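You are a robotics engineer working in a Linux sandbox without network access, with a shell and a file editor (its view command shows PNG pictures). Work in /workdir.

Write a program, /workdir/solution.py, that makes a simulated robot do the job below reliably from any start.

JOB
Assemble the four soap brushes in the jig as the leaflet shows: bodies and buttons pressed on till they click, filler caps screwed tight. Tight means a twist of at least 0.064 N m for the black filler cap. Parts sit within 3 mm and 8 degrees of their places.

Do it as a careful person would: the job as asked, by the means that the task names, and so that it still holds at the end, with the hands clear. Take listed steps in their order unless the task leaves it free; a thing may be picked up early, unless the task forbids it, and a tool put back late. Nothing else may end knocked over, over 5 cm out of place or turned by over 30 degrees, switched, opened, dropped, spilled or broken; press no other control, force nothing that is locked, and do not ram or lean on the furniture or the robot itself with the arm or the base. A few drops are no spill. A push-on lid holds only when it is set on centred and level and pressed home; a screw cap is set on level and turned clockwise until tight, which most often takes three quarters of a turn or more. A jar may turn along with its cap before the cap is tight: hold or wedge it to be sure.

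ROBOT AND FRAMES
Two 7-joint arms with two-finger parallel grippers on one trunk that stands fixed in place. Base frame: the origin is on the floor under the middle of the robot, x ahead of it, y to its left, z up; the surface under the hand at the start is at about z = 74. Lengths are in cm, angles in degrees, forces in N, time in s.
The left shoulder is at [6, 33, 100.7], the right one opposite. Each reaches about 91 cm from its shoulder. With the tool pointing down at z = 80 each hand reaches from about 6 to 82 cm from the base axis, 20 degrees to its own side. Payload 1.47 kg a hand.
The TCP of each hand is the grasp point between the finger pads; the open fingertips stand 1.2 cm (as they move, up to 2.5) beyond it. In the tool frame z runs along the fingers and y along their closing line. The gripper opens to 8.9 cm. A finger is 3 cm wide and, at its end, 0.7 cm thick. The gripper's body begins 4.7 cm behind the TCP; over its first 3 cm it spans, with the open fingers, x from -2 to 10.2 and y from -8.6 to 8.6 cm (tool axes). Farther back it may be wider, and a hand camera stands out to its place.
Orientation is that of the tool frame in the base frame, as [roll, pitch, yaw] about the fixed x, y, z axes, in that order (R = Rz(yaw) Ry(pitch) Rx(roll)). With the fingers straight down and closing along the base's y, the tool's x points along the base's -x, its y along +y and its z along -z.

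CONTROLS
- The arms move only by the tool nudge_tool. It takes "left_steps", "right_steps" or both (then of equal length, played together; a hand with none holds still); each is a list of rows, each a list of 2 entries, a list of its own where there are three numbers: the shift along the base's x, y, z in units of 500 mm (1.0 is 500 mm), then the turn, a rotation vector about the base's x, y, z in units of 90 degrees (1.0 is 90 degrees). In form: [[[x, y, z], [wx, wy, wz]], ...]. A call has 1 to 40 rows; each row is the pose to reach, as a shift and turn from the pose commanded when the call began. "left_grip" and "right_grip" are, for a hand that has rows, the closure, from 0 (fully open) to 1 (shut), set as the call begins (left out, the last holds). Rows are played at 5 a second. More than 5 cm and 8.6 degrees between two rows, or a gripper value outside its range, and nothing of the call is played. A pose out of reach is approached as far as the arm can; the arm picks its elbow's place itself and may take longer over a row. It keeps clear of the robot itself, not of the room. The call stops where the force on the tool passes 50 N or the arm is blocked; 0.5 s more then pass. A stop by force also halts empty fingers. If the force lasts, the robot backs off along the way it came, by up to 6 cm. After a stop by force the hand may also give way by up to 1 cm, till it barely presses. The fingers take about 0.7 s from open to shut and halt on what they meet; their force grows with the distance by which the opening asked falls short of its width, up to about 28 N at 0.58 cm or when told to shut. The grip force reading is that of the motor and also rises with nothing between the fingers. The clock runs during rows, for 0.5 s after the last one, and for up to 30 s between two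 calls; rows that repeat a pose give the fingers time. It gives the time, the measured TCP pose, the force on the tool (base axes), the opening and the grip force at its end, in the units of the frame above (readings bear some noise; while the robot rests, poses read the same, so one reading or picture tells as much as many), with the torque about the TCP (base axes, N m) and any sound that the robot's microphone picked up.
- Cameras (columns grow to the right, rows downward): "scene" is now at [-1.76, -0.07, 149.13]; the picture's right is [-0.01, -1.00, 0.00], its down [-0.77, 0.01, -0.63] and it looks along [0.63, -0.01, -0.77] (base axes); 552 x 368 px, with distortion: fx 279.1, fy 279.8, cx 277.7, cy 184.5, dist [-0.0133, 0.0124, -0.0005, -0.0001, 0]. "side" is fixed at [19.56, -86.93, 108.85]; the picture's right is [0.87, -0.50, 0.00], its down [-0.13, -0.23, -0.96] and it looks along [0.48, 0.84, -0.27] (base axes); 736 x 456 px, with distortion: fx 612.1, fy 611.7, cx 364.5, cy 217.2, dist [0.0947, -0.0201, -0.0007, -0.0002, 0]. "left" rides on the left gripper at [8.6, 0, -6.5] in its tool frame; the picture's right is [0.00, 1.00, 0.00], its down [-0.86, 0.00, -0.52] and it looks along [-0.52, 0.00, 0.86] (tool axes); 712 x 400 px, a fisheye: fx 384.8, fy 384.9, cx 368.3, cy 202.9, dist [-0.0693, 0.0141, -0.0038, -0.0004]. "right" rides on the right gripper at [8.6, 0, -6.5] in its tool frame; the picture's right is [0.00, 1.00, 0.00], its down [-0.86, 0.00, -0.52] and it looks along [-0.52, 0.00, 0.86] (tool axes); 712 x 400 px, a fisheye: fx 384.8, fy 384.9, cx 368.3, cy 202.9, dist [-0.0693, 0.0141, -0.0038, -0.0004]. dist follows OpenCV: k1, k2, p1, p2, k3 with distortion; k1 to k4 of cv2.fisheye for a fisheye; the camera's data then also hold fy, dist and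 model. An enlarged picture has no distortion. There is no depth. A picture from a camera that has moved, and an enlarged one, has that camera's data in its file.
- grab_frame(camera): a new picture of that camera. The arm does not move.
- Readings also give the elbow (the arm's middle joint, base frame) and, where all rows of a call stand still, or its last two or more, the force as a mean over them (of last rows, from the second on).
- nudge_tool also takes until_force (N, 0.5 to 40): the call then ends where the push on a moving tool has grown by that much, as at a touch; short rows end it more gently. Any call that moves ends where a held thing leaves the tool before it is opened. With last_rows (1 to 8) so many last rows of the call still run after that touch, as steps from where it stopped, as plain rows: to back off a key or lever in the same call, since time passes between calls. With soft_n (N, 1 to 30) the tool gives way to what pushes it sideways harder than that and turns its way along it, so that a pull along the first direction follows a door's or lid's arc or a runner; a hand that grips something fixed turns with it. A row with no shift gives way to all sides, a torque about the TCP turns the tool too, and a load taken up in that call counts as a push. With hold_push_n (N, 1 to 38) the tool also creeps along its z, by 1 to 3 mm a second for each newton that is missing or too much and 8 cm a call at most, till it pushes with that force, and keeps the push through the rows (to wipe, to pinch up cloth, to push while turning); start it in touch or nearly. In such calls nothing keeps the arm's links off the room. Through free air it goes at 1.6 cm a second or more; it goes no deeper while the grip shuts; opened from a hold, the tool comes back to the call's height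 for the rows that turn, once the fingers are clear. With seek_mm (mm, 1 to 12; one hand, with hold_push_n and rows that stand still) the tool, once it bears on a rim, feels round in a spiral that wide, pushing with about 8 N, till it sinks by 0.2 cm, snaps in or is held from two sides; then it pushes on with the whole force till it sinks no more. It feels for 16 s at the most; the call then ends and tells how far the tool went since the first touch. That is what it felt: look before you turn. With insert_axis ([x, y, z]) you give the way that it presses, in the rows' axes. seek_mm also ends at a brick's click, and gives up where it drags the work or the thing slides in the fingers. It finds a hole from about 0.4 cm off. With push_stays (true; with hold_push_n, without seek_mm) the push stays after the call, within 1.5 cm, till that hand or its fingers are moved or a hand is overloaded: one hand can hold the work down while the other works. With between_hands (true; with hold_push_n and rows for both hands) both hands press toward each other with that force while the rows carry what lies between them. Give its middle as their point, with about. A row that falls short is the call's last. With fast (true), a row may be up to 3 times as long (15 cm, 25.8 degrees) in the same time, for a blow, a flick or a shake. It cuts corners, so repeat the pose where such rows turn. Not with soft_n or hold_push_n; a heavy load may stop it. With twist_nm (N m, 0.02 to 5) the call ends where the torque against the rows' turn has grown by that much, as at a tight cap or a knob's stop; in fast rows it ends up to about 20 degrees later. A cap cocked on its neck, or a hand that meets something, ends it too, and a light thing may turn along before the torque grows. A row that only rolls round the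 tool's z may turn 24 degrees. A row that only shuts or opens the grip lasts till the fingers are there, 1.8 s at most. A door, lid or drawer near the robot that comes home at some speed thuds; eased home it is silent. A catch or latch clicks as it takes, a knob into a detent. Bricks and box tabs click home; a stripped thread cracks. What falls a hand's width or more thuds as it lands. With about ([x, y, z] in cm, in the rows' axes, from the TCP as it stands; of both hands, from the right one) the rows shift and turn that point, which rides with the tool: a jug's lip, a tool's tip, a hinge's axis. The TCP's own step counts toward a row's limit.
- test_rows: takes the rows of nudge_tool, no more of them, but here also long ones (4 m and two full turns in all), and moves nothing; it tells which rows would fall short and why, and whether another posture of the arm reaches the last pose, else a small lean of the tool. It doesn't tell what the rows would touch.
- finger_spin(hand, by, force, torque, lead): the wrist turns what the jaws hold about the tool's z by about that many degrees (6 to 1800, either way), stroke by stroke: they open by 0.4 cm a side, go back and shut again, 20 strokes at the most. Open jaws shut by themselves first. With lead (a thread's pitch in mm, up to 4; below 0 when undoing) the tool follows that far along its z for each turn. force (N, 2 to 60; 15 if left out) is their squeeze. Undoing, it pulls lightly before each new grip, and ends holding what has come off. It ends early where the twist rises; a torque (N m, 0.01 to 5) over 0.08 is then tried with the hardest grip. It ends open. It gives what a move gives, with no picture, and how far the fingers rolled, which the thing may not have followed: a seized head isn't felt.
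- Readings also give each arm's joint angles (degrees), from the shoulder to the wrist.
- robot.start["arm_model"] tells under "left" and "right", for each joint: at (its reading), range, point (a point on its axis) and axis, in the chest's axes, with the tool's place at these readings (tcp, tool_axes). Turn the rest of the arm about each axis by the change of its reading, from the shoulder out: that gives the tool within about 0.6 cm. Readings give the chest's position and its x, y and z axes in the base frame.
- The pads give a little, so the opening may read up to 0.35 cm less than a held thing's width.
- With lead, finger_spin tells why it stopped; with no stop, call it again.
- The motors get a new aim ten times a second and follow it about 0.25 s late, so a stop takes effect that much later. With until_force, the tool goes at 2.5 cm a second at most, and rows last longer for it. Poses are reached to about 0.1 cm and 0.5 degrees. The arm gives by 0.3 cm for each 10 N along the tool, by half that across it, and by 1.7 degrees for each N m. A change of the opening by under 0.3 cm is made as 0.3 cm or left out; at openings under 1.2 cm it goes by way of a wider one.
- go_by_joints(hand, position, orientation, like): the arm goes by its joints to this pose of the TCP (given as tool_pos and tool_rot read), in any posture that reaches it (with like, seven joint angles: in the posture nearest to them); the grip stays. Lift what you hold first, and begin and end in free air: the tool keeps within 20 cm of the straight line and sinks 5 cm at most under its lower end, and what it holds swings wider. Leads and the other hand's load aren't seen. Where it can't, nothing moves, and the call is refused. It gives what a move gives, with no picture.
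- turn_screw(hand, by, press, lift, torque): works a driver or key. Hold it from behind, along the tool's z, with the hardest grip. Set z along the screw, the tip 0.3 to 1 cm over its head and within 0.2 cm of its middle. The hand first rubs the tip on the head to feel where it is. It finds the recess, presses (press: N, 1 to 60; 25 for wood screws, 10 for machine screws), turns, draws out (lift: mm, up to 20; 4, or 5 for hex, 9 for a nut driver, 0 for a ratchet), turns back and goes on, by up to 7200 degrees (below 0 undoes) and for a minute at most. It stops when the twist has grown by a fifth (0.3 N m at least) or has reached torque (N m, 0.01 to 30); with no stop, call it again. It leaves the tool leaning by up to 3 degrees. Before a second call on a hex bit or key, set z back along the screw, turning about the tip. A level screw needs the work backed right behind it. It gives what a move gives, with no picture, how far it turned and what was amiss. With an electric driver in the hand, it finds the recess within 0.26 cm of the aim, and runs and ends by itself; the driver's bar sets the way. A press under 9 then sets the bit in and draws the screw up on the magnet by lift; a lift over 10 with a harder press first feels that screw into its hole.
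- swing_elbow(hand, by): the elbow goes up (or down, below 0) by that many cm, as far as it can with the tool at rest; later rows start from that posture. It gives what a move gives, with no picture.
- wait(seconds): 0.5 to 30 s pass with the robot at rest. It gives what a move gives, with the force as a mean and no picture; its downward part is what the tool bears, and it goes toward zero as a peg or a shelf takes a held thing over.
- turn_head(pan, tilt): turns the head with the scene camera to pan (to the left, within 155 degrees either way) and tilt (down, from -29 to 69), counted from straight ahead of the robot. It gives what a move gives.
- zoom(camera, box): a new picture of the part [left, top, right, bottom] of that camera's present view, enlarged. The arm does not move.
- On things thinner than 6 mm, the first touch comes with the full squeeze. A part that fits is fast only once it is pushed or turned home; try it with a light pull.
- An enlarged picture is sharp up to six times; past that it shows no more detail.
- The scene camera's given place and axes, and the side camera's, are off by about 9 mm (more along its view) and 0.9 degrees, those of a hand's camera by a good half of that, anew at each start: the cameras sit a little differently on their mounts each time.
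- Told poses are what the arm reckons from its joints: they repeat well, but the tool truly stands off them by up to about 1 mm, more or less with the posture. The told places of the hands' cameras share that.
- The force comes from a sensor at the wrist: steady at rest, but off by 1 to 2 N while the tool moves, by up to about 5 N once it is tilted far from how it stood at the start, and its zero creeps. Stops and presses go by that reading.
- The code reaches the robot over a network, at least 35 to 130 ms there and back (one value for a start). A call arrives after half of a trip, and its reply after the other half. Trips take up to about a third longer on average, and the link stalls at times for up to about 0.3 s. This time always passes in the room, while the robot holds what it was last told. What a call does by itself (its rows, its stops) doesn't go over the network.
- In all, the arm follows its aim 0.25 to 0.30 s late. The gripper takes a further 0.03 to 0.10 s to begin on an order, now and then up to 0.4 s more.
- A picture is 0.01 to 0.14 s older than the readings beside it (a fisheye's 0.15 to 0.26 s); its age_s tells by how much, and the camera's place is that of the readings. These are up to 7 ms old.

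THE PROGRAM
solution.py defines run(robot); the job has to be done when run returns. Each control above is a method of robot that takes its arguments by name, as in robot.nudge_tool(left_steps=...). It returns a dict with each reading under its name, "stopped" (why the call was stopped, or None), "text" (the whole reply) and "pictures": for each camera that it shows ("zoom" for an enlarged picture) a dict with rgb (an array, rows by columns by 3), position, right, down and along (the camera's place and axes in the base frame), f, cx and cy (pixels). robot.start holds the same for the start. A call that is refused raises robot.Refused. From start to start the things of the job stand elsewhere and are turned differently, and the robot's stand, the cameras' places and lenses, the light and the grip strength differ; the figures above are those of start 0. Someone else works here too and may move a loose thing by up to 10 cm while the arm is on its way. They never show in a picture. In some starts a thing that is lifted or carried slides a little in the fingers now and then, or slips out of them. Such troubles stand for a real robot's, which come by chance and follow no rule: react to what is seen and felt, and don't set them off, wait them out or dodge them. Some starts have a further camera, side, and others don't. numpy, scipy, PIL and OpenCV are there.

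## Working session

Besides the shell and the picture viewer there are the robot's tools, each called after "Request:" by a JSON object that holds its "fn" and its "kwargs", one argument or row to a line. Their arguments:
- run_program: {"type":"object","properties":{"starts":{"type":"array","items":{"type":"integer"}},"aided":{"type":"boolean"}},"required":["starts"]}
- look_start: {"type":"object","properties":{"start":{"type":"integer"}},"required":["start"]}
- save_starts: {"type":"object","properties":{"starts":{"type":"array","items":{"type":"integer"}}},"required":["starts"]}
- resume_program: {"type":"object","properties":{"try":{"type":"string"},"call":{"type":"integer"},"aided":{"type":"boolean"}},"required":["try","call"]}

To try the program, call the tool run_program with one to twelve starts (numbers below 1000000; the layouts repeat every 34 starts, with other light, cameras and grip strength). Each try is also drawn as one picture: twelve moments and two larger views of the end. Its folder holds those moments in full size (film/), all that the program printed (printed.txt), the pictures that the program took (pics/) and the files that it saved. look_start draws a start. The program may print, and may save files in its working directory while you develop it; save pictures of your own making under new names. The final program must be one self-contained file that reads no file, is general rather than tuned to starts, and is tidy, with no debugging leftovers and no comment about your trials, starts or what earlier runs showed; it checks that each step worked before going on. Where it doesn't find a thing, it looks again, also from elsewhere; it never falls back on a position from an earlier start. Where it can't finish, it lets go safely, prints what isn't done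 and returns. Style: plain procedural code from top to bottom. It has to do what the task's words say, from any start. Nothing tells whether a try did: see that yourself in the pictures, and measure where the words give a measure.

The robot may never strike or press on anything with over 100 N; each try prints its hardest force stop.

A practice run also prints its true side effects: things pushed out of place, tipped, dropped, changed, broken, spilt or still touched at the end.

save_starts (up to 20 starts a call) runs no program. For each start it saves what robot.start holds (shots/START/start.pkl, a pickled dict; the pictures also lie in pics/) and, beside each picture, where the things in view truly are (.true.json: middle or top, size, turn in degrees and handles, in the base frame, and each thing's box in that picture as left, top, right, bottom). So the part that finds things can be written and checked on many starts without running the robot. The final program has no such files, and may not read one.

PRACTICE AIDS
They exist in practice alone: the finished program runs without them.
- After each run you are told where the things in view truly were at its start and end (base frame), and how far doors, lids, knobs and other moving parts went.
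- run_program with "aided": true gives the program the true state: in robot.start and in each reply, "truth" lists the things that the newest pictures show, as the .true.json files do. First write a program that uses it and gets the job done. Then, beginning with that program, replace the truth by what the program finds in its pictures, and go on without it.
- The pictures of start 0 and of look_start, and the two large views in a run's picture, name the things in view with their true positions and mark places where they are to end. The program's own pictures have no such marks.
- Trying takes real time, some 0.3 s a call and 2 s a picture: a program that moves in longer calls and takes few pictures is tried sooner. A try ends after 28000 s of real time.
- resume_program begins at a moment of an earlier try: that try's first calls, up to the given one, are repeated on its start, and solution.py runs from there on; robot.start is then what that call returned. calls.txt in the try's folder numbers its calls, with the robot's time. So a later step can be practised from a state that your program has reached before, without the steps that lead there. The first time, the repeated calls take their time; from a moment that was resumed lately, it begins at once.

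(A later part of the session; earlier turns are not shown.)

```bash
cd /workdir; cat src/35_shapes.py src/40_bench.py src/45_stock.py
```

```text
# ---------------------------------------------------------------- the parts' edges
# Edges are a table with one row for each bit of edge: its point, its direction, the normals of the
# two faces that meet there, its weight if both faces are seen, and its weight if only one is.

def circle(radius, x=0.0):
    angles = np.radians(np.arange(0, 360, 10))
    return np.column_stack([x + radius * np.cos(angles), radius * np.sin(angles), 0 * angles])


def mirrored(half):
    """A closed outline from the corners of its half on the +y side, listed from +x to -x."""
    return np.array([[x, y, 0] for x, y in half] + [[x, -y, 0] for x, y in half[::-1]], float)


def rim(outline, inset, z, slopes, crease=1.0, silhouette=1.0):
    """A level edge round an outline. The slopes are the elevations of its faces' normals."""
    rows = []
    for start, end in zip(outline, np.roll(outline, -1, 0)):
        length, along = np.linalg.norm(end - start), unit(end - start)
        outward, count = np.cross(along, UP), int(length / 0.25) + 1
        faces = [np.cos(slope) * outward + np.sin(slope) * UP for slope in np.radians(slopes)]
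        for share in (np.arange(count) + 0.5) / count:
            point = start + (end - start) * share - inset * outward + z * UP
            rows.append([*point, *along, *faces[0], *faces[1], crease * length / count, silhouette * length / count])
    return np.array(rows)


def flank(outline, low, high):
    """The upright edges at an outline's corners; they count where they are part of the silhouette."""
    outward = np.cross(unit(np.roll(outline, -1, 0) - outline), UP)
    count = int((high - low) / 0.15) + 1
    return np.array([[*(corner + (low + (high - low) * share) * UP), *UP, *before, *after, 0, (high - low) / count]
                     for corner, before, after in zip(outline, np.roll(outward, 1, 0), outward)
                     for share in (np.arange(count) + 0.5) / count])


def drum(outline, low, high, bevels, crease):
    """An upright prism with a bevel at its lower and at its upper edge."""
    foot, top = bevels
    return np.vstack([rim(outline, foot, low, (-90, -45), crease), rim(outline, 0, low + foot, (-45, 0), 0),
                      flank(outline, low + foot, high - top),
                      rim(outline, 0, high - top, (0, 45), crease), rim(outline, top, high, (45, 90), crease)])


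def slab(outline, xs, zs):
    """The corners of the piece of an upright prism that lies within xs."""
    return np.array([[x, y, z] for x, y, _ in outline if xs[0] <= x <= xs[1] for z in zs])


PAD_OUTLINE = mirrored([(2.29, 1.38), (2.17, 1.5), (-2.17, 1.5), (-2.29, 1.38)])
BODY_OUTLINE = mirrored([(13.4, 0.45), (13.1, 1.15), (12.2, 1.5), (9.0, 1.5), (6.0, 1.3), (3.6, 1.35), (1.85, 1.7),
                         (-1.7, 1.7), (-2.45, 1.2), (-2.7, 0.3)])
WINDOW_OUTLINE = mirrored([(9.25, 0.45), (8.9, 0.8), (4.85, 0.8), (4.5, 0.45)])
EDGES = {
    "pad": np.vstack([drum(PAD_OUTLINE, 1.53, 2.18, (0.1, 0.1), 0.02), rim(circle(0.43), 0, 2.6, (90, 90), 0.5),
                      rim(PAD_OUTLINE, 0.17, 1.53, (-90, 0), 0.6, 0)]),
    "body": np.vstack([drum(BODY_OUTLINE, 0, 1.98, (0.1, 0.06), 0.05), rim(WINDOW_OUTLINE, 0, 2.0, (90, 90), 0.3),
                       rim(circle(0.68), 0, 2.0, (90, 90), 1.0), rim(circle(0.68), 0, 0, (-90, -90), 1.0),
                       rim(circle(0.41, NECK_X), 0, 2.8, (90, 90), 3.0)]),
    "plunger": np.vstack([drum(circle(0.6), 0, 2.4, (0.12, 0.08), 0.4)]
                         + [rim(circle(0.6), 0, z, (0, 0), 0.3) for z in (0.6, 0.75)]),
    "button": np.vstack([drum(circle(1.1), 0, 1.28, (0.04, 0.04), 0.1), rim(circle(0.65), 0, 0, (-90, -90), 1.5)]),
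    "cap": np.vstack([drum(circle(1.08), 0, 1.39, (0.02, 0.03), 0.2), rim(circle(0.71), 0, 0, (-90, -90), 1.5)]),
}
COLOURED = {
    "pad": [slab(PAD_OUTLINE, (-3, 3), (1.55, 2.16)), disc_corners(0.52, (2.2, 2.6))],
    "body": [slab(BODY_OUTLINE, xs, (0, 2)) for xs in ((-3, 1.85), (1.85, 3.6), (3.6, 6), (6, 14))]
    + [disc_corners(0.7, (2, 2.8), NECK_X)],
}
BRISTLES = np.vstack([box_corners((-2.2, 2.2), (-1.42, 1.42), (0.05,)),
                      box_corners((-2.08, 2.08), (-1.29, 1.29), (1.5,))])


def model_of(kind, colour, xs=(-9, 99), above=-1.0):
    """What the fit needs to know of a part, or of the piece of it within xs and above a height."""
    edges = EDGES[kind]
    edges = edges[(edges[:, 0] > xs[0]) & (edges[:, 0] < xs[1]) & (edges[:, 2] > above)]
    low, high = edges[:, :3].min(0), edges[:, :3].max(0)
    return {"kind": kind, "colour": colour, "edges": edges, "coloured": [],
            "middle": (low + high) / 2, "size": np.linalg.norm(high - low)}


# ---------------------------------------------------------------- fitting edges to pictures

AREA_WEIGHT = 2.0


def magnification(view, points):
    """Pixels for each cm at the points."""
    return view["focal"][0] / ((points - view["pose"][:3, 3]) @ view["pose"][:3, 2])


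def hull_of(pixels):
    return cv2.convexHull(np.int32(np.rint(pixels * 16)))


def bristles_before(view, model, pose):
    """Whether a camera sees a pad from the side of its bristles, which then hide some of it."""
    return model["kind"] == "pad" and carried(inverse(pose), view["pose"][:3, 3])[2] < 1.5


def coloured_area(view, model, pose, corner, scale, shape):
    """Where a part's own colour would show, in a scaled picture that begins at a corner."""
    area = np.zeros(shape, np.uint8)
    layers = [(block, 1) for block in model["coloured"]] + [(BRISTLES, 0)] * int(bristles_before(view, model, pose))
    for block, value in layers:
        cv2.fillConvexPoly(area, hull_of((project(view, carried(pose, block)) - corner) * scale), value, shift=4)
    return area


def visible_edges(view, model, pose):
    """The points, pixels, normals in the picture and weights of the bits of edge that a camera sees."""
    edges = model["edges"]
    sight = carried(inverse(pose), view["pose"][:3, 3]) - edges[:, :3]
    facing = sum(np.sum(edges[:, start:start + 3] * sight, axis=1) > 0 for start in (6, 9))
    weights = np.choose(facing, [0, edges[:, 13], edges[:, 12]])
    if bristles_before(view, model, pose):
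        hull = hull_of(project(view, carried(pose, BRISTLES)))
        weights = weights * [1.0 if cv2.pointPolygonTest(hull, tuple(pixel), False) < 0 else 1e-6
                             for pixel in 16 * project(view, carried(pose, edges[:, :3]))]
    edges, weights = edges[weights > 0], weights[weights > 0]
    points = carried(pose, edges[:, :3])
    pixels = project(view, points)
    along = project(view, points + 0.01 * edges[:, 3:6] @ pose[:3, :3].T) - pixels
    weights = weights * np.linalg.norm(along, axis=1) / (0.01 * magnification(view, points))
    return points, pixels, unit(along[:, ::-1] * [1, -1]), weights


def features(view, point, colour):
    """The picture as smooth channels in which a change of colour counts more than one of brightness."""
    if view.get("features for") != colour:
        logs = np.log(blur(view["image"], max(0.012 * magnification(view, point), 0.8)) + 20)
        level, weight = logs.mean(-1, keepdims=True), 0.45 if colour in HUES else 0.85
        view.update({"features for": colour, "features": 2.9 * (logs - level) + weight * level})
    return view["features"]


def edge_field(view, point, colour, cell):
    """A small picture of how clearly edges run at each angle and of where the colour is, and its scale."""
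    scale = 1 / (cell * magnification(view, point))
    fine = cv2.resize(features(view, point, colour), None, fx=2 * scale, fy=2 * scale, interpolation=cv2.INTER_AREA)
    down, right = np.gradient(fine, axis=(0, 1))
    double = np.stack([np.sum(right ** 2 - down ** 2, -1), np.sum(2 * right * down, -1)], -1)
    field = double / (np.linalg.norm(double, axis=-1, keepdims=True) + 0.045 ** 2)
    mask = colour_mask(cv2.resize(view["image"], field.shape[1::-1], interpolation=cv2.INTER_AREA), colour)
    field *= cv2.dilate(np.float32(mask), np.ones((7, 7)))[..., None]
    field = np.dstack([blur(field, 1.6), np.float32(mask) - 0.5])
    return cv2.resize(field, None, fx=0.5, fy=0.5, interpolation=cv2.INTER_AREA), scale


def search_poses(views, model, rotations, middles, count, handicap=0.0):
    """The few poses, among these rotations and places of the model's middle, that best explain the pictures."""
    centre, cell = middles.mean((0, 1)), np.interp(model["size"], [4, 16], [0.07, 0.13])
    fields = [edge_field(view, centre, model["colour"], cell) for view in views]
    places = [(project(view, middles) + 0.5) * scale - 0.5 for view, (_, scale) in zip(views, fields)]
    found = []
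    for rotation in rotations:
        score, pose = -handicap, pose_of(centre - rotation @ model["middle"], rotation)
        for view, (field, scale), place in zip(views, fields, places):
            _, pixels, normals, weights = visible_edges(view, model, pose)
            offsets = np.int32(np.rint((pixels - project(view, centre)) * scale)).clip(-150, 150)
            reach = int(np.abs(offsets).max(initial=1))
            template = np.zeros((2 * reach + 1, 2 * reach + 1, 3), np.float32)
            double = np.column_stack([normals[:, 0] ** 2 - normals[:, 1] ** 2, 2 * normals[:, 0] * normals[:, 1]])
            np.add.at(template[..., :2], (offsets[:, 1] + reach, offsets[:, 0] + reach), double * weights[:, None])
            corner = project(view, centre) - reach / scale
            template[..., 2] = AREA_WEIGHT * cell ** 2 * coloured_area(view, model, pose, corner, scale, template.shape[:2])
            padded = cv2.copyMakeBorder(field, reach, reach, reach, reach, cv2.BORDER_CONSTANT)
            match = cv2.matchTemplate(padded, template, cv2.TM_CCORR)
            score = score + sample(match, place, cv2.BORDER_CONSTANT) - 0.15 * weights.sum()
        found.append((score.max(), shifted(pose, middles.reshape(-1, 3)[score.argmax()] - centre)))
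    return [pose for _, pose in sorted(found, key=lambda entry: -entry[0])[:count]]


def edge_gaps(view, model, pose, reach):
    """For each visible bit of edge: how far off the nearest clear edge in the picture is, and how clear."""
    channels = features(view, carried(pose, model["middle"]), model["colour"])
    points, pixels, normals, weights = visible_edges(view, model, pose)
    offsets, zoom = np.linspace(-reach, reach, 41), magnification(view, points)[:, None, None]
    line = pixels[:, None] + normals[:, None] * offsets[:, None] * zoom
    steps = [0.02 * zoom * direction[:, None] for direction in (normals, normals[:, ::-1] * [1, -1])]
    across, along = (np.linalg.norm(sample(channels, line + step) - sample(channels, line - step), axis=-1)
                     for step in steps)
    summit = (across >= np.roll(across, 1, 1)) & (across >= np.roll(across, -1, 1)) & (np.abs(offsets) < reach)
    clear = np.maximum(across - along, 0) * summit * in_picture(view, pixels)[:, None]
    nearest = np.argmax(np.sqrt(clear) * np.exp(-(offsets / reach) ** 2), axis=1)
    clear = clear[np.arange(len(points)), nearest]
    return points, normals / zoom[:, 0], weights, offsets[nearest], clear ** 2 / (clear ** 2 + 0.06 ** 2)


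def refine_pose(views, model, pose, expected=None, spread=(3, 3, 3, 60, 60, 60), axes=np.eye(3)):
    """Moves a pose onto the edges in the pictures. Returns it with the matched and the whole length of edge.

    The spread tells by how much, along and about the axes, it is likely to differ from the expected pose.
    """
    expected, middle = pose if expected is None else expected, model["middle"]
    stiffness = 0.03 / np.array(spread)[:, None] * np.kron(np.eye(2), axes.T)
    for reach in (0.25, 0.25, 0.18, 0.18, 0.12, 0.12, 0.08, 0.06, 0.06, 0.06):
        centre, rows, gaps, trust, whole = carried(pose, middle), [], [], [], 0.0
        for view in views:
            points, normals, weights, offsets, clear = edge_gaps(view, model, pose, reach)
            slopes = np.column_stack([np.sum((project(view, points + 0.01 * axis) - project(view, points)) * normals, 1)
                                      for axis in np.eye(3)]) / 0.01
            rows.append(np.hstack([slopes, np.radians(np.cross(points - centre, slopes))]))
            gaps.append(offsets)
            trust.append(weights * clear)
            whole += weights.sum()
        rows, gaps, trust = np.vstack(rows), np.concatenate(gaps), np.concatenate(trust)
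        back = np.concatenate([carried(expected, middle) - centre, rotation_vector(expected[:3, :3] @ pose[:3, :3].T)])
        change = np.zeros(6)
        for _ in range(4):
            root = np.sqrt(trust / (1 + ((gaps - rows @ change) / (0.3 * reach)) ** 2))
            change = np.linalg.lstsq(np.vstack([rows * root[:, None], stiffness]),
                                     np.concatenate([gaps * root, stiffness @ back]), rcond=None)[0]
        rotation = turn(change[3:], 1) @ pose[:3, :3]
        pose = pose_of(centre + change[:3] - rotation @ middle, rotation)
    return pose, np.sum(trust * np.exp(-(gaps / 0.05) ** 2)), whole


def lattice(centre, spans, step, axes=np.eye(3)):
    """Points round a centre, as an array with one row for each column of them."""
    ticks = [np.arange(-round(span / step), round(span / step) + 1) * step for span in spans]
    return centre + np.stack(np.meshgrid(*ticks), -1).reshape(-1, len(ticks[2]), 3) @ axes.T


def fit_near(view, model, expected, spans, spread, axes=np.eye(3), pitches=(0,)):
    """The pose near an expected one that a picture shows, and the share of the edges that match."""
    seen = in_picture(view, project(view, carried(expected, model["edges"][:, :3])))
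    model = dict(model, edges=model["edges"][seen | ~seen.any()])
    rotations = [turn(axes[:, 1], pitch) @ expected[:3, :3] for pitch in pitches]
    middles = lattice(carried(expected, model["middle"]), spans, 0.07, axes)
    starts = [expected] + search_poses([view], model, rotations, middles, 2)
    pose, matched, whole = max((refine_pose([view], model, start, expected, spread, axes) for start in starts),
                               key=lambda fit: fit[1])
    return pose, matched / whole


def leanings(tilts, step):
    """Rotations that lean the z axis by these angles, in directions about a step apart."""
    return [turn("z", yaw) @ turn("y", tilt) @ turn("z", -yaw) for tilt in tilts
            for yaw in np.linspace(0, 360, max(1, round(360 * np.sin(np.radians(tilt)) / step)), endpoint=False)]


def likely_rotations(kind):
    """The ways in which a part most often stands or lies."""
    if kind == "body":
        return [turn("z", yaw) @ turn("y", pitch) for yaw in range(0, 360, 3) for pitch in (-9, 0, 9)]
    if kind == "pad":
        return [lean @ turn("z", spin) for lean in leanings((0, 17, 34), 22) for spin in range(0, 180, 9)]
    return leanings(range(0, 181, 15), 15)


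def toppled_rotations(kind, rough):
    """The ways in which a pad may lie after a fall, or a body that lies about along the x of a rough pose."""
    if kind == "pad":
< truncated lines 258-318 >
... pose), pose))
        merit, share, pose = max(fits, key=lambda fit: fit[0])
        log("   stage", count, merit, share, desc(pose))
        if kind in ROUND or share > 0.75 and angle_between(pose[:3, 2], UP) < 30:
            break
        rotations = toppled_rotations(kind, pose)
    return pose, share


# ---------------------------------------------------------------- getting to know the bench

def find_jig():
    """The jig's rough pose as the head sees it. The head turns if the labels are not in view."""
    for pan, tilt in ((None, None), (0, 48), (25, 48), (-25, 48)):
        if pan is not None:
            command("turn_head", pan=pan, tilt=tilt)
        take("scene")
        view = take("scene", box_corners((40, 85), (-30, 40), (TABLE_Z,)))
        clearness, jig = search_jig(view)
        if clearness > 0.07:
            balance_white("scene", [view], jig)
            return jig
    return None


def calibrate_hand(hand, jig):
    """Looks at the labels from several sides to learn how the hand's camera sits and where the jig is."""
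    side = 1 if hand == "right" else -1
    target = carried(jig, [LABEL_X, -3 * side, 0])
    views, labels = [], []
    for yaw, tilt, distance, above in ((0, 35, 27, 15), (-40, 22, 22, 5), (0, 38, 19, -8),
                                       (0, 0, 17, 20), (55, 5, 20, 18), (95, 0, 25, 6)):
        pose = eye_pose(target, heading(jig[:3, 0]) + side * yaw, tilt, distance, above)
        pose = shifted(pose, unit(SHOULDER[hand] - pose[:3, 3]) * max(0, stretch(hand, pose) - 62))
        travel(hand, pose, settle=3)
        views.append(take(hand))
        if len(views) == 1:
            jig = settle_jig(views[0], jig)
            target = carried(jig, [LABEL_X, -3 * side, 0])
        labels.append(find_labels(views[-1], jig, 1.2))
    if min(sum(station in found for found in labels) for station in range(4)) < 2:
        return False
    balance_white(hand, views, jig)
    state["mount_error"][hand], state["jig"][hand], misfit = fit_mount(views, labels, jig, False)
    state["labels"] += labels
    log("cal", hand, misfit, [len(found) for found in labels], state["jig"][hand][:3, 3], heading(state["jig"][hand][:3, 0]))
    return misfit < 1.0


def settle_jig(view, jig):
    """The jig's pose as a nearer picture has it, if that shows the labels clearly."""
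    clearness, nearer = search_jig(view)
    return nearer if clearness > 0.07 else jig


def calibrate_head(rough):
    """Makes the head's camera agree with the hands about where the labels are."""
    view = take("scene", carried(rough, box_corners((-10, 10), (-16, 16), (0,))))
    labels = find_labels(view, rough, 1.5)
    state["mount_error"]["scene"] = fit_mount([view], [labels], state["bench"], True)[0]
    return len(labels) >= 2


def find_leaflet_end():
    """Where the leaflet behind the jig ends on the right: a little beyond the last of its upright lines."""
    cell, ys = 0.1, (-38, 0)
    grid = floor_grid(state["bench"] @ pose_of([26.5, 0, FLOOR_Z], turn("y", -67)), (3, 8), ys, 0, cell)
    logs = np.log(blur(from_above(take("scene", grid.reshape(-1, 3)), grid), 1.5) + 12)
    lines = np.median(np.linalg.norm(np.gradient(logs, axis=1), axis=-1), axis=0)
    log("leaflet", ys[0] + cell * np.argmax(lines > 0.3 * lines.max()) - 2, lines.max())
    return ys[0] + cell * np.argmax(lines > 0.3 * lines.max()) - 2


def read_labels():
    """The colour of each station's label, or None unless there is one of each colour."""
    votes = np.array([[sum(found.get(station, (None, None))[1] == colour for found in state["labels"])
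                       for colour in BRUSH_COLOURS] for station in range(4)])
    colours = [BRUSH_COLOURS[index] for index in votes.argmax(1)]
    return colours if len(set(colours)) == 4 else None


def prepare(robot):
    """Parks the hands, finds the jig and calibrates the cameras. Returns whether all that worked."""
    cameras = HANDS + ("scene",)
    state.clear()
    state.update(robot=robot, reply=robot.start, clicked=False, busy=None, parts=[], lost=[], leads=[], labels=[], jig={},
                 turned=[0.0] * len(STATION_Y), mount_error={camera: np.eye(4) for camera in cameras},
                 white={camera: np.ones(3, np.float32) for camera in cameras})
    state["leaflet end"] = -32.0
    state["aim"] = {hand: tool_pose(hand) for hand in HANDS}
    state["trust"] = {hand: 2 for hand in HANDS}
    state["offsets"] = {hand: [] for hand in HANDS}
    state["lens"] = {camera: view_of(camera, robot.start["pictures"][camera]) for camera in cameras}
    for hand in HANDS:
        move(hand, PARKED[hand])
        swing_to(hand, PARKED[hand])
    rough = find_jig()
    if rough is None:
        return False
    state["bench"] = rough
    for hand in HANDS:
        if not any(calibrate_hand(hand, state["bench"]) for _ in range(2)):
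            return False
        state["bench"] = state["jig"][hand]
    park()
    state["ground"] = height_map([carried(state["bench"], block) for block in (MAT, PLATE)])
    state["lowest ground"] = cv2.erode(state["ground"], np.ones((9, 9)))
    state["colours"] = read_labels()
    if state["colours"] is None or not calibrate_head(rough):
        return False
    state["leaflet end"] = find_leaflet_end()
    return True


# ---------------------------------------------------------------- finding the loose parts

SEEN_HEIGHT = {"pad": 2.0, "body": 1.5, "plunger": 2.0, "button": 0.8, "cap": 0.75}
LOOKS = {"pad": (2.8, 18), "body": (8.8, 26), "plunger": (1.5, 17), "button": (1.5, 17), "cap": (1.5, 17)}


def new_part(kind, colour, place, yaw=0.0, score=1.0):
    """A part that is thought to stand upright with its middle over a place."""
    pose = pose_of([*place[:2], height_at(state["ground"], place)], state["bench"][:3, :3] @ turn("z", yaw))
    return {"kind": kind, "colour": colour, "pose": pose @ pose_of([-MIDDLE[kind][0], 0, 0]), "score": score,
            "measured": False, "placed": False, "failed": [], "relays": 0, "presses": 0}


def alike(part, others):
    return [other for other in others if (other["kind"], other["colour"]) == (part["kind"], part["colour"])]


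def near_any(part, others):
    return any(np.linalg.norm(middle_of(part) - middle_of(other)) < 1.7 for other in alike(part, others))


def covered(view, frame, corner, cell, shape, blocks):
    """Where the blocks hide a level grid from a camera."""
    mask, eye = np.zeros(shape, np.uint8), carried(inverse(frame), view["pose"][:3, 3])
    for block in blocks:
        rays = carried(inverse(frame), block) - eye
        flat = eye[:2] - rays[:, :2] * eye[2] / rays[:, 2:]
        cv2.fillConvexPoly(mask, cv2.convexHull(np.int32(np.rint((flat - corner) / cell))[:, ::-1].copy()), 1)
    return mask


def peaks(score, least, apart):
    """Cells where a score tops its surroundings, the best first."""
    score, found = score.copy(), []
    while score.max() > least and len(found) < 8:
        row, column = np.unravel_index(score.argmax(), score.shape)
        found.append((float(score.max()), row, column))
        cv2.circle(score, (int(column), int(row)), apart, 0, -1)
    return found


def blobs(mask, size):
    """How much of a square of this size a mask fills, not counting long lines such as the mat's edge."""
    lines = [cv2.morphologyEx(blur(mask, 1.5), cv2.MORPH_OPEN, np.ones(shape)) for shape in ((1, 55), (55, 1))]
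    return cv2.blur(mask - 0.7 * np.maximum(*lines), (size, size))


def spot_parts(view, xs, ys):
    """Loose parts that a picture shows in an area of the bench, with rough poses."""
    cell, bench = 0.1, state["bench"]
    frame = bench @ pose_of([0, 0, -0.5])
    grid = floor_grid(frame, xs, ys, 0, cell)
    image = from_above(view, grid)

    def hidden(blocks, margin):
        mask = covered(view, frame, np.array([xs[0], ys[0]]), cell, grid.shape[:2], blocks)
        return cv2.dilate(mask, np.ones((margin, margin), np.uint8)) > 0

    def sighting(kind, colour, score, row, column, yaw=0.0):
        eye, place = view["pose"][:3, 3], grid[int(row), int(column)]
        for _ in range(2):
            place = eye + (place - eye) * (height_at(state["ground"], place) + SEEN_HEIGHT[kind] - eye[2]) / (place - eye)[2]
        return new_part(kind, colour, place, yaw, score)

    done = [block for part in state["parts"] if part["placed"] for block in blocks_of(part)]
    tags = [carried(bench, box_corners((-4.3, -3.1), (y - 1.5, y + 1.5), (0,))) for y in STATION_Y]
    foot = leaflet_blocks()[0]
    fixtures = [carried(bench, block) for block in BINS + [foot + [3, 0, 0]]]
    behind_shoulder = (grid[..., 0] < 27.5) & (np.abs(grid[..., 1]) > 25)
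    free = ~hidden(done + tags + fixtures, 9) & ~behind_shoulder & (image.sum(-1) > 0)
    found, coloured = [], np.zeros(free.shape, np.uint8)
    for colour in BRUSH_COLOURS:
        mask = cv2.morphologyEx(np.uint8(colour_mask(image, colour) * free > 0.5), cv2.MORPH_OPEN, np.ones((5, 5)))
        for contour in cv2.findContours(mask, cv2.RETR_EXTERNAL, cv2.CHAIN_APPROX_SIMPLE)[0]:
            (column, row), sides, angle = cv2.minAreaRect(contour)
            area, length = cv2.contourArea(contour) * cell ** 2, max(sides) * cell
            if area > 2.5:
                kind = "body" if length > 9 else "pad"
                yaw = 90 - angle if sides[0] > sides[1] else -angle
                found.append(sighting(kind, colour, min(area / 10, 1), row, column, yaw))
                cv2.drawContours(coloured, [contour], 0, 1, -1)
    orange = colour_mask(image, "orange") * free
    found += [sighting("button", "orange", *peak) for peak in peaks(cv2.blur(orange, (17, 17)), 0.4, 19)]

    jig = hidden([carried(bench, block) for block in [PLATE, foot] + FENCES + CRADLES], 7)
    mat = hidden([carried(bench, MAT)], 1) & free & ~jig
    plain = np.where(jig[..., None] | ~free[..., None], np.median(image[mat], axis=0) if mat.any() else 0, image)
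    backdrop = cv2.medianBlur(np.uint8(np.clip(plain, 0, 255)), 71).astype(np.float32)
    free &= ~jig & ~hidden([block for part in found for block in blocks_of(part)], 7) & (coloured == 0)
    dark = ramp(image[..., 0] / (backdrop[..., 0] + 1), 0.8, 0.62) * free
    dark *= ramp(image[..., 0] / (image[..., 2] + 6), 1.45, 1.2)
    dark *= 1 - 0.4 * hidden([carried(bench, block) for block in HOLDERS], 1)
    found += [sighting("cap", "black", *peak) for peak in peaks(blobs(dark, 19), 0.4, 19)]
    bright = ramp(image.min(-1) / (cv2.dilate(backdrop.min(-1), np.ones((41, 41))) + 1), 1.05, 1.45) * free
    found += [sighting("plunger", "white", *peak) for peak in peaks(blobs(bright, 9), 0.2, 22)]
    return found


def settled(part, pose):
    """A measured pose, made exactly level and set on the ground if it nearly is. A round part's y is level."""
    kind, lean = part["kind"], angle_between(pose[:3, 2], UP)
    if kind in ROUND:
        pose = pose_of(pose[:3, 3], turn("z", heading(pose[:3, 2])) @ turn("y", lean))
    excess = lean - 90 * round(lean / 90)
    if abs(excess) > {"body": 1.5, "pad": 4}.get(kind, 7):
        return pose
    middle, rotation = carried(pose, MIDDLE[kind]), turn(unit(np.cross(UP, pose[:3, 2])), -excess) @ pose[:3, :3]
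    pose = pose_of(middle - rotation @ MIDDLE[kind], rotation)
    gap = carried(pose, np.vstack(BLOCKS[kind]))[:, 2].min() - height_at(state["ground"], middle)
    return shifted(pose, -gap * UP) if abs(gap) < 0.4 else pose


def locate(part, slack=1.7):
    """Measures a part within slack of its rough place, from two or three sides. Returns whether it is there."""
    (radius, distance), place = LOOKS[part["kind"]], middle_of(part)
    distance += slack - 1.7
    part["measured"], hand, views = False, looking_hand(place, distance), []
    for _ in range(3):
        view = look(hand, place, radius + slack, distance, views)
        views += [view] if view else []
        if view and len(views) > 1:
            pose, share = fit_loose(views, part, slack)
            log("locate", part["kind"], part["colour"], hand, place, slack, "->", desc(pose), "share", share, versus(part, pose))
            if share <= 0.6 or DUMP_ALL: dump(part["kind"], views=views, part=part, slack=slack)  # DEV
            if share > (0.6 if slack < 2 else 0.3):
                part.update(pose=settled(part, pose), measured=True)
                return slack < 2 or locate(part)
    return False


def examine(sightings):
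    """Takes new sightings into the list of parts, looks closely at what is unsure and strikes off what isn't there."""
    for sighting in sorted(sightings, key=lambda part: -part["score"]):
        if not near_any(sighting, state["parts"]):
            state["parts"].append(sighting)
    unsure = [part for part in state["parts"] if not part["measured"]]
    for part in sorted(unsure, key=lambda part: (-min(part["score"], 0.7), -middle_of(part)[1])):
        known = [other for other in alike(part, state["parts"]) if other["measured"]]
        if len(known) >= (4 if part["kind"] in ROUND else 1) or not locate(part):
            state["parts"] = [other for other in state["parts"] if other is not part]
            state["leads"].append(middle_of(part))


def survey():
    """Brings the list of loose parts up to date with the head's pictures."""
    park()
    sightings, state["leads"] = [], []
    for xs, ys in (((-32, 36), (-56, 4)), ((-32, 28), (-4, 46))):
        view = take("scene", carried(state["bench"], box_corners(xs, ys, (FLOOR_Z, 1))))
        sightings += spot_parts(view, xs, ys)
        dump("survey", views=[view], xs=xs, ys=ys)  # DEV
    log("survey", [(kind, sum(part["kind"] == kind for part in sightings)) for kind in KINDS])
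    for part in state["parts"]:
        if not part["placed"] and not near_any(part, sightings):
            part.update(measured=False, score=2.0)
    examine(sightings)


def loose(kind, colour):
    return [part for part in state["parts"]
            if (part["kind"], part["colour"]) == (kind, colour) and part["measured"] and not part["placed"]]


def search(kind, colour):
    """Looks for a missing part: with the head, where it was lost, at unexplained things, in the jig, everywhere."""
    survey()
    places = [middle_of(lost) for lost in alike({"kind": kind, "colour": colour}, state["lost"])[::-1]]
    places += state["leads"][:6] + [carried(state["bench"], [x, y, 0]) for y in (-10, 0, 10) for x in (0, 11)]
    for index, place in enumerate(places):
        guess = new_part(kind, colour, place)
        fresh = all(np.linalg.norm(place[:2] - other[:2]) > 2.5 for other in places[:index])
        if fresh and not loose(kind, colour) and locate(guess, 6):
            state["parts"].append(guess)
    for y in (-28, -46, -10, 8, 26, 40):
        for x in (10, -8, -26):
            place = carried(state["bench"], [x, y, MAT_Z])
            view = None if loose(kind, colour) else look(looking_hand(place, 32), place, 15, 32)
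            if view:
                examine(spot_parts(view, (x - 11, x + 11), (y - 11, y + 11)))
```

```bash
cd /workdir; cat src/50_plan.py src/60_hands.py
```

```text
# ---------------------------------------------------------------- choosing how to hold a part
# A hold is a pose of the tool in a part's frame. A grip names the point that is held, the hand's
# spin and roll about the part, the width there, and how much worse than the best grip it is.

GRIPS = {
    "pad": [((0, 0, 1.85), 0, 0, 3.0, 0.0), ((0, 0, 1.85), 90, 0, 4.6, 0.5), ((0, 0.8, 1.85), 90, 0, 4.6, 3.0),
            ((0, -0.8, 1.85), 90, 0, 4.6, 3.0), ((0, 0, 0.9), 0, 0, 2.9, 3.5), ((0, 0, 0.9), 90, 0, 4.5, 4.0)],
    "body": [((x, 0, z), spin, roll, width, cost + shallow) for spin in (0, 180)
             for z, roll, shallow in ((1.2, 0, 0), (1.55, 0, 3), (0.8, 180, 0), (0.45, 180, 3))
             for x, width, cost in ((0, 3.4, 0.0), (4.8, 2.7, 1.5), (10.6, 3.0, 2.5), (-1.1, 3.4, 4), (11.6, 3.0, 5))]
    + [((x, -roll / reach, 1), spin, roll, 2.0, cost + shallow) for spin in (0, 180) for roll in (90, -90)
       for reach, shallow in ((250, 0), (100, 3)) for x, cost in ((4.8, 0), (0.5, 1), (8, 1), (-1.4, 4), (12.6, 6))]
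    + [((NECK_X, 0, 2.45), spin, 0, 1.4, 6.0) for spin in (0, 90, 180, 270)],
    "plunger": [((0, 0, 1.8), 0, 0, 1.2, 0.0), ((0, 0, 1.2), 0, 0, 1.2, 0.7), ((0, 0, 2.1), 0, 0, 1.2, 1.5),
                ((0, 0, 1.2), 0, 90, 2.4, 2.0)],
    "button": [((0, 0, 0.65), 0, 0, 2.2, 0.0), ((0, 0, 0.4), 0, 0, 2.2, 2.0), ((0, 0, 0.9), 0, 0, 2.2, 2.0),
               ((0, -0.3, 0.65), 0, 90, 1.3, 2.0)],
    "cap": [((0, 0, 0.7), 0, 0, 2.17, 0.0), ((0, 0, 0.4), 0, 0, 2.17, 2.0), ((0, 0, 1.0), 0, 0, 2.17, 2.0),
            ((0, -0.3, 0.7), 0, 90, 1.4, 2.0)],
}
SPINS = {kind: np.array([pose_of(rotation=turn("z", spin)) for spin in range(0, 360, step)])
         for kind, step in zip(KINDS, (180, 360, 15, 15, 15))}
SEATS = {"pad": (0, 0, 0), "body": (0, 0, 2.2), "plunger": (0, 0, 2.6), "button": (0, 0, 4.15), "cap": (NECK_X, 0, 4.2)}
FINGER_GAP = 0.9
STROKE = 96


def seat_of(hand, kind, station):
    """Where a part belongs, in one hand's reckoning."""
    return state["jig"][hand] @ pose_of(np.add(SEATS[kind], [0, STATION_Y[station], 0]))


def meets_fingers(kind, hold, width):
    """Whether something else of a part stands in the way of fingers that grip this width of it."""
    x, y, z = carried(inverse(hold), EDGES[kind][:, :3]).T
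    return np.any((np.abs(x) < 1.65) & (z < fingertip(width) + 0.08) & (np.abs(np.abs(y) - width / 2 - 1.15) < 1))


@functools.cache
def holds_of(kind):
    """All holds on a kind of part, with the points and widths that they grip and how insecure they are."""
    holds = []
    for point, spin, roll, width, cost in GRIPS[kind]:
        tilts = range(-20, 56, 5) if kind == "body" or roll else range(-180, 180, 5)
        for rotation in (turn("x", roll) @ tool_rotation(spin, tilt) for tilt in tilts):
            for across in (0, -0.6, 0.6, -0.9, 0.9, -1.2, 1.2):
                for depth in (0.15, 0.3, 0.42, 0.6):
                    insecurity = cost + 0.35 * abs(across) + 2.5 * ramp(min(depth, 1.5 - abs(across)), 0.65, 0.1) ** 2
                    hold = pose_of(point - rotation @ [across, 0, fingertip(width) - depth], rotation)
                    if not meets_fingers(kind, hold, width):
                        holds.append((hold, point, width, insecurity))
    return [np.array(column, float) for column in zip(*holds)]


def pose_costs(hand, poses, widths, maps, own_map, gap=FINGER_GAP):
    """How awkward and cramped poses are; one row for each hold. The hand must also clear the part itself."""
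    costs = strain(hand, poses)
    for width in set(widths):
        for index in np.array_split(np.argwhere(np.isfinite(costs) & (widths == width)[:, None]), 8):
            index = tuple(index.T)
            fingers = carried(poses[index], finger_points(width, width + gap))
            room = [np.min(fingers[..., 2] - height_at(heights, fingers), axis=-1) for heights in maps]
            blocked = (room[0] < 0.14) | (clearance(poses[index], hand_points(width + gap), own_map) < 0.3)
            costs[index] += np.where(blocked, np.inf, 1.5 * (room[1] < 0.1) + 0.5 * (room[2] < 0.1))
    return costs


def pick_options(hand, part, holds, widths):
    """For each hold, the best pose to take a part with, its cost and the opening to come with.

    Poses like failed ones cost more. A pad that is hard to get at may be taken askew: the fingers turn it.
    """
    maps, own_map, poses, costs, gaps = obstacles(part), obstacles()[1], [], [], []
    for skew in (0, 14, -14, 28, -28) if part["kind"] == "pad" else (0,):
        gap = FINGER_GAP + abs(skew) * 0.075
        poses.append(part["pose"] @ pose_of(rotation=turn("z", skew)) @ SPINS[part["kind"]] @ holds[:, None])
        askew = np.where(widths < 4, 1 + abs(skew) / 10, np.inf)[:, None] if skew else 0
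        costs.append(pose_costs(hand, poses[-1], widths, maps, own_map, gap) + askew)
        gaps += [gap] * len(SPINS[part["kind"]])
    poses, costs = np.concatenate(poses, axis=1), np.concatenate(costs, axis=1)
    for failed_hand, failed in part["failed"]:
        costs += 3 * (failed_hand == hand) * ramp(np.sum(poses[..., :3, :3] * failed[:3, :3], axis=(-1, -2)), 2.5, 3)
    best = costs.argmin(1)
    return poses[np.arange(len(holds)), best], costs.min(1), widths + np.array(gaps)[best]


def seat_options(hand, part, seat, holds, widths):
    """For each hold, the best spin of a part on its seat and its cost. A cap needs room for a stroke."""
    kind, maps = part["kind"], obstacles(part)
    poses = shifted(seat, UP * (0.6 if kind == "plunger" else 0)) @ SPINS[kind] @ holds[:, None]
    costs = pose_costs(hand, poses, widths, maps, maps[1])
    if kind == "cap":
        costs = np.mean([np.roll(costs, step, 1) for step in range(STROKE // 15 + 1)], axis=0)
    return SPINS[kind][costs.argmin(1)], costs.min(1)


def lean_cost(kind, poses):
    """The cost of letting a part go at a lean: it should fall upright, else on its side, else on its head."""
    lean, safe = angle_between(poses[:, :3, 2], UP), {"pad": 22, "body": 47, "plunger": 11}.get(kind, 31)
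    pitch = np.abs(90 - angle_between(poses[:, :3, 0], UP)) * (kind == "body")
    costs = [np.where(np.abs(lean - rest) <= limit, cost + 4 * np.abs(lean - rest) / limit, np.inf)
             for rest, limit, cost in ((0, safe, 0), (90, 17, 18), (180, 6, 50))]
    return np.min(costs, axis=0) + np.where(pitch > 6, np.inf, pitch / 1.5)


def resting_options(kind, holds, widths):
    """For each hold, the tool's best rotation for setting the part down, how far it then drops, and the cost.

    A body that is held on its side is rolled till it will fall upright.
    """
    leans = [(tilt, 0) for tilt in range(-35, 56, 5)] + [(0, roll) for roll in (46, -46) if kind == "body"]
    rotations, drops, costs = np.array([turn("x", roll) @ tool_rotation(0, tilt) for tilt, roll in leans]), [], []
    sizes, size_index = np.unique(widths, return_inverse=True)
    for (tilt, _), rotation in zip(leans, rotations):
        poses = pose_of(rotation=rotation) @ inverse(holds)
        lowest = carried(poses, np.vstack(BLOCKS[kind]))[..., 2].min(1)
        tips = np.array([np.min(finger_points(size, size + FINGER_GAP) @ rotation[2]) for size in sizes])
        drops.append(np.maximum(lowest + 0.15 - tips[size_index], 0))
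        costs.append(np.where(drops[-1] > 0.45, np.inf, 8 * drops[-1] + (tilt / (25 if tilt < 0 else 40)) ** 2)
                     + lean_cost(kind, poses))
    best = np.argmin(costs, axis=0)
    return rotations[best], np.array(drops)[best, np.arange(len(holds))], np.min(costs, axis=0)


def resting_place(hand, part, hold, width, seat_costs):
    """A free place on the table that suits this hand and the one that takes the part on. Gives pose and cost."""
    kind, bench = part["kind"], state["bench"]
    (rotation,), (drop,), (cost,) = resting_options(kind, hold[None], np.array([width]))
    corners = np.vstack(BLOCKS[kind] + [MIDDLE[kind]])
    spots = floor_grid(bench, (-25, -11), (-24, 25), FLOOR_Z + drop, 4).reshape(-1, 1, 3)
    poses = np.array([pose_of(rotation=turn("z", yaw) @ rotation) for yaw in range(0, 360, 15)]) @ inverse(hold)
    placed = carried(poses, corners)
    poses = np.tile(poses, (len(spots), 1, 1, 1))
    poses[..., :3, 3] += spots - np.column_stack([placed[:, -1, :2], placed[..., 2].min(1)])
    maps = obstacles(part)
    costs = cost + pose_costs(hand, poses @ hold, np.full(len(spots), width), maps, maps[2])
    crowded = cv2.dilate(maps[2], np.ones((31, 31)))
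    costs += np.where(height_at(crowded, carried(poses, corners)).max(-1) > spots[..., 2] + 0.1, np.inf, 0)
    if kind == "body":
        costs += (wrap(heading(poses[..., :3, 0]) - heading(bench[:3, 0])) / 80) ** 2
    elif angle_between(poses[0, 0, :3, 2], UP) > 45:
        costs += (wrap(heading(poses[..., :3, 2]) - heading(SHOULDER[hand] - spots)) / 90) ** 2
    upright = np.array([pose_of(spot + 3 * UP, tool_rotation(0)) for spot in spots[:, 0]])
    costs += np.min([seat_costs[other] + strain(other, upright) for other in HANDS], axis=0)[:, None]
    return poses[np.unravel_index(costs.argmin(), costs.shape)] @ hold, costs.min()


def can_hand_over(kind, holds, points):
    """Whether holds have a body upside down by one end, such that the other hand can take it from its top."""
    return (kind == "body") & (holds[..., 2, 2] > 0.9) & (holds[..., 2, 0] > 0.3) & (np.abs(points[..., 0] - 5.3) > 5)


def plan_for(parts, station):
    """The best way to go on with one of these parts: straight to its seat, or first to a resting place.

    A part that lies close to the seat would be in the way of the others, so it is the only choice.
    """
    kind, plans, relays, seat_costs = parts[0]["kind"], [], [], {}
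    place = seat_of(HANDS[0], kind, station)[:3, 3]
    parts = sorted(parts, key=lambda part: np.linalg.norm(middle_of(part) - place))
    parts = parts[:1] if np.linalg.norm((middle_of(parts[0]) - place)[:2]) < 4 else parts
    holds, points, widths, insecurity = holds_of(kind)
    resting = np.where(can_hand_over(kind, holds, points), 10, resting_options(kind, holds, widths)[2])
    for hand in HANDS:
        seating = seat_options(hand, parts[0], seat_of(hand, kind, station), holds, widths)[1]
        seating[(points[:, 0] > 9) | (points[:, 0] < 0)] = np.inf
        seat_costs[hand] = np.min(seating + insecurity)
        for part in parts:
            poses, costs, openings = pick_options(hand, part, holds, widths)
            costs += insecurity + 0.4 * (hand != state["busy"])
            for found, onward in ((plans, seating), (relays, resting)):
                best = np.argmin(costs + onward)
                if np.isfinite(costs[best] + onward[best]):
                    found.append({"cost": costs[best] + (seating[best] if found is plans else 2 + 3 * part["relays"]),
                                  "direct": found is plans, "hand": hand, "part": part, "pick": poses[best],
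                                  "hold": holds[best], "point": points[best], "width": widths[best],
                                  "opening": openings[best], "seat costs": seat_costs})
    if all(plan["cost"] > 7 for plan in plans) and not on_thread(parts[0], station):
        for plan in relays:
            if not can_hand_over(kind, plan["hold"], plan["point"]):
                plan["cost"] += resting_place(plan["hand"], plan["part"], plan["hold"], plan["width"], seat_costs)[1]
        plans += [plan for plan in relays if np.isfinite(plan["cost"])]
    return min(plans, key=lambda plan: plan["cost"], default=None)


# ---------------------------------------------------------------- taking and carrying a part

HOVER = 3.2


def level_axes(pose):
    """Level axes whose x points to the side of the tool's camera."""
    return turn("z", lean_and_yaw(pose)[1])


def lifted(pose, height):
    """A pose raised without the fingers moving along their closing line."""
    return shifted(pose, height * unit(UP - pose[:3, 1] * pose[2, 1]))


def picture_of(hand, *things):
    """An enlarged picture of the given pairs of a model and its pose."""
    points = np.vstack([carried(pose, model["edges"][::5, :3]) for model, pose in things])
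    return take(hand, np.vstack([around(point, 1.0) for point in points]))


def tare(hand):
    """Takes the present force and torque as those of a tool that touches nothing."""
    state["zero"] = np.array([reading(hand, "contact_force"), reading(hand, "ft_torque")]) @ tool_pose(hand)[:3, :3]


def load_on(hand):
    """The force and the torque on the tool since it was tared."""
    return np.array([reading(hand, "contact_force"), reading(hand, "ft_torque")]) - state["zero"] @ tool_pose(hand)[:3, :3].T


def holding(plan):
    return abs(reading(plan["hand"], "width") - plan["width"]) < 0.4


def find_again(part, slack=None):
    """Looks for a part that is not where it was thought to be: first close by, then with the head."""
    part.update(measured=False, placed=False, score=2.0)
    if not (slack and locate(part, slack)):
        state["lost"].append(dict(part))
        survey()


def lose(plan):
    """Goes after a part that has left the fingers."""
    hand, part = plan["hand"], plan["part"]
    log("LOST", part["kind"], tool_pose(hand)[:3, 3], state["reply"]["stopped"], reading(hand, "width"))
    place = carried(tool_pose(hand) @ part["grasp"], MIDDLE[part["kind"]])
    part.update(new_part(part["kind"], part["colour"], place))
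    let_go(hand, plan["opening"])
    find_again(part)


def grip(plan):
    """Shuts the fingers on a part, after checking from just above that it is still there. Returns if it is held."""
    hand, part = plan["hand"], plan["part"]
    if travel(hand, lifted(plan["pick"], HOVER), width=plan["opening"] + 1, settle=2):
        log("NO WAY to pick", state["reply"]["stopped"], tool_pose(hand)[:3, 3], reading(hand, "joint angles"))
        part["failed"].append((hand, plan["pick"]))
        return False
    model = model_of(part["kind"], part["colour"])
    view = picture_of(hand, (model, part["pose"]))
    pose, share = fit_near(view, model, part["pose"], (0.5, 0.5, 0), (0.15, 0.3, 0.02, 0.3, 0.3, 2),
                           level_axes(plan["pick"]))
    log("hover", part["kind"], hand, desc(pose), "moved", pose[:3, 3] - part["pose"][:3, 3], "share", share, versus(part, pose))
    if share < 0.6 or DUMP_ALL: dump("hover", views=[view], part=part, things=[(model, part["pose"])], fits=[pose])  # DEV
    if share < 0.5:
        before = middle_of(part)
        find_again(part)
        if np.linalg.norm(middle_of(part) - before) < 0.3:
            part["failed"].append((hand, plan["pick"]))
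        return False
    goal = pose @ inverse(part["pose"]) @ plan["pick"]
    part["failed"].append((hand, goal))
    move(hand, lifted(goal, HOVER - 0.5), width=plan["opening"], settle=1)
    tare(hand)
    blocked = play(hand, between(hand, state["aim"][hand], goal, step=0.5) + [goal], until_force=6)
    log("down", bool(blocked), tool_pose(hand)[:3, 3] - goal[:3, 3], load_on(hand)[0])
    if not blocked or tool_pose(hand)[2, 3] < goal[2, 3] + 0.1:
        grasp = inverse(tool_pose(hand)) @ goal @ inverse(plan["hold"])
        part["grasp"] = shifted(grasp, [0, -carried(grasp, plan["point"])[1], 0])
        set_width(hand, 0)
        log("shut", reading(hand, "width"), reading(hand, "finger_force"), load_on(hand)[0])
        if holding(plan):
            return True
    log("GRIP FAILED")
    let_go(hand, plan["opening"])
    find_again(part, 1.7)
    return False


def carry(plan, goal):
    """Takes the held part to a pose of the tool. Returns whether it got there."""
    for _ in range(2):
        stopped = holding(plan) and travel(plan["hand"], goal, load=plan["part"], settle=2)
        if stopped: log("CARRY stopped", stopped[:60], tool_pose(plan["hand"])[:3, 3] - goal[:3, 3], reading(plan["hand"], "joint angles"))  # DEV
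        if stopped != "fell short":
            break
    return not stopped and holding(plan)


def push(hand, force, lowest):
    """Goes down till it pushes with a force, hears a click or is at the lowest height.

    A light push gives way sideways; a firm one keeps its line, although the arm bends under it.
    """
    line, steady, state["clicked"] = tool_pose(hand)[:2, 3], 0, False
    for _ in range(40):
        felt, place = load_on(hand)[0], tool_pose(hand)[:3, 3]
        side = 0.012 * felt[:2] * ramp(np.linalg.norm(felt[:2]), 0.5, 1.0) + 0.7 * (force > 10) * (line - place[:2])
        steady = steady + 1 if felt[2] > force - 1.5 else 0
        log("     push", place, felt, "room", place[2] - lowest, state["clicked"])
        if state["clicked"] or place[2] < lowest + 0.03 or steady > (0 if force > 10 or side @ side < 2e-4 else 3):
            break
        down = min(np.clip((force - felt[2]) / 22, 0, 0.25), place[2] - lowest + 0.05)
        if play(hand, [shifted(state["aim"][hand], [*side, -down])], loaded=True):
            break


def unload(hand):
    """Commands the pose that the arm is bent to, so that it stops pushing."""
    play(hand, [pose_of(tool_pose(hand)[:3, 3], state["aim"][hand][:3, :3])], loaded=True)


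def let_go(hand, opening):
    """Takes the load off, opens the fingers and lifts them clear."""
    unload(hand)
    set_width(hand, opening)
    move(hand, lifted(state["aim"][hand], HOVER), step=1.5, settle=2)


def withdraw(hand, opening):
    """Opens a hand, draws it back along its fingers and parks it."""
    set_width(hand, opening)
    move(hand, state["aim"][hand] @ pose_of([0, 0, -8]), step=2)
    state["busy"] = hand
    park()


def hand_over(plan):
    """Stands a body that is held upside down on end in the air, and lets the other hand take it from its top."""
    hand, part = plan["hand"], plan["part"]
    other, side = ("right", -1) if hand == "left" else ("left", 1)
    upper = np.sign(plan["hold"][0, 0])
    axes = np.column_stack([upper * UP, np.cross([0, side, 0], upper * UP), [0, side, 0]])
    middle = np.array([carried(state["bench"], [-15, 0, 0])[0], 0, TABLE_Z + 13])
    if not carry(plan, pose_of(middle - axes @ MIDDLE["body"], axes) @ inverse(part["grasp"])):
        return
    point, width = ((0, 0, 1.2), 3.4) if plan["point"][0] > 5 else ((10.6, 0, 1.2), 3.0)
    rotation = tool_rotation(90 - 90 * upper, -20)
    hold = pose_of(point - rotation[:, 2] * (fingertip(width) - 0.5), rotation)
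    goal = tool_pose(hand) @ part["grasp"] @ hold
    swing_to(other, READY[other])
    blocked = move(other, goal @ pose_of([0, 0, -12]), goal @ pose_of([0, 0, -4]), width=width + 2.5, settle=2)
    log("taker", blocked, tool_pose(other)[:3, 3] - goal[:3, 3], reading(other, "joint angles"), reading(hand, "joint angles"))
    if not blocked and holding(plan):
        blocked = play(other, between(other, state["aim"][other], goal, step=0.6) + [goal], until_force=6)
        set_width(other, width + 2.5 if blocked else 0)
    taken_over = dict(plan, hand=other, hold=hold, point=np.array(point), width=width, opening=width + 2.5)
    log("hand over", blocked, reading(other, "width"), reading(other, "contact_force"), reading(hand, "contact_force"))
    if holding(taken_over):
        part["grasp"], hand, other = inverse(hold), other, hand
        plan.update(taken_over)
    withdraw(other, 6.0)
    state["busy"] = hand


def set_down(plan):
    """Puts the held part on a free place of the table and measures how it has come to lie."""
    hand, part = plan["hand"], plan["part"]
    goal, cost = resting_place(hand, part, inverse(part["grasp"]), plan["width"], plan["seat costs"])
    log("SET DOWN", desc(goal @ part["grasp"]), cost)
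    if not (np.isfinite(cost) and carry(plan, shifted(goal, 0.6 * UP))):
        goal = plan["pick"]
        carry(plan, shifted(goal, 0.6 * UP))
    if not holding(plan):
        return lose(plan)
    tare(hand)
    push(hand, 3, goal[2, 3] - 0.4)
    part.update(pose=tool_pose(hand) @ part["grasp"], relays=part["relays"] + 1, failed=[])
    let_go(hand, plan["width"] + (FINGER_GAP if abs(goal[2, 1]) > 0.3 else 2.5))
    find_again(part, 3)
```

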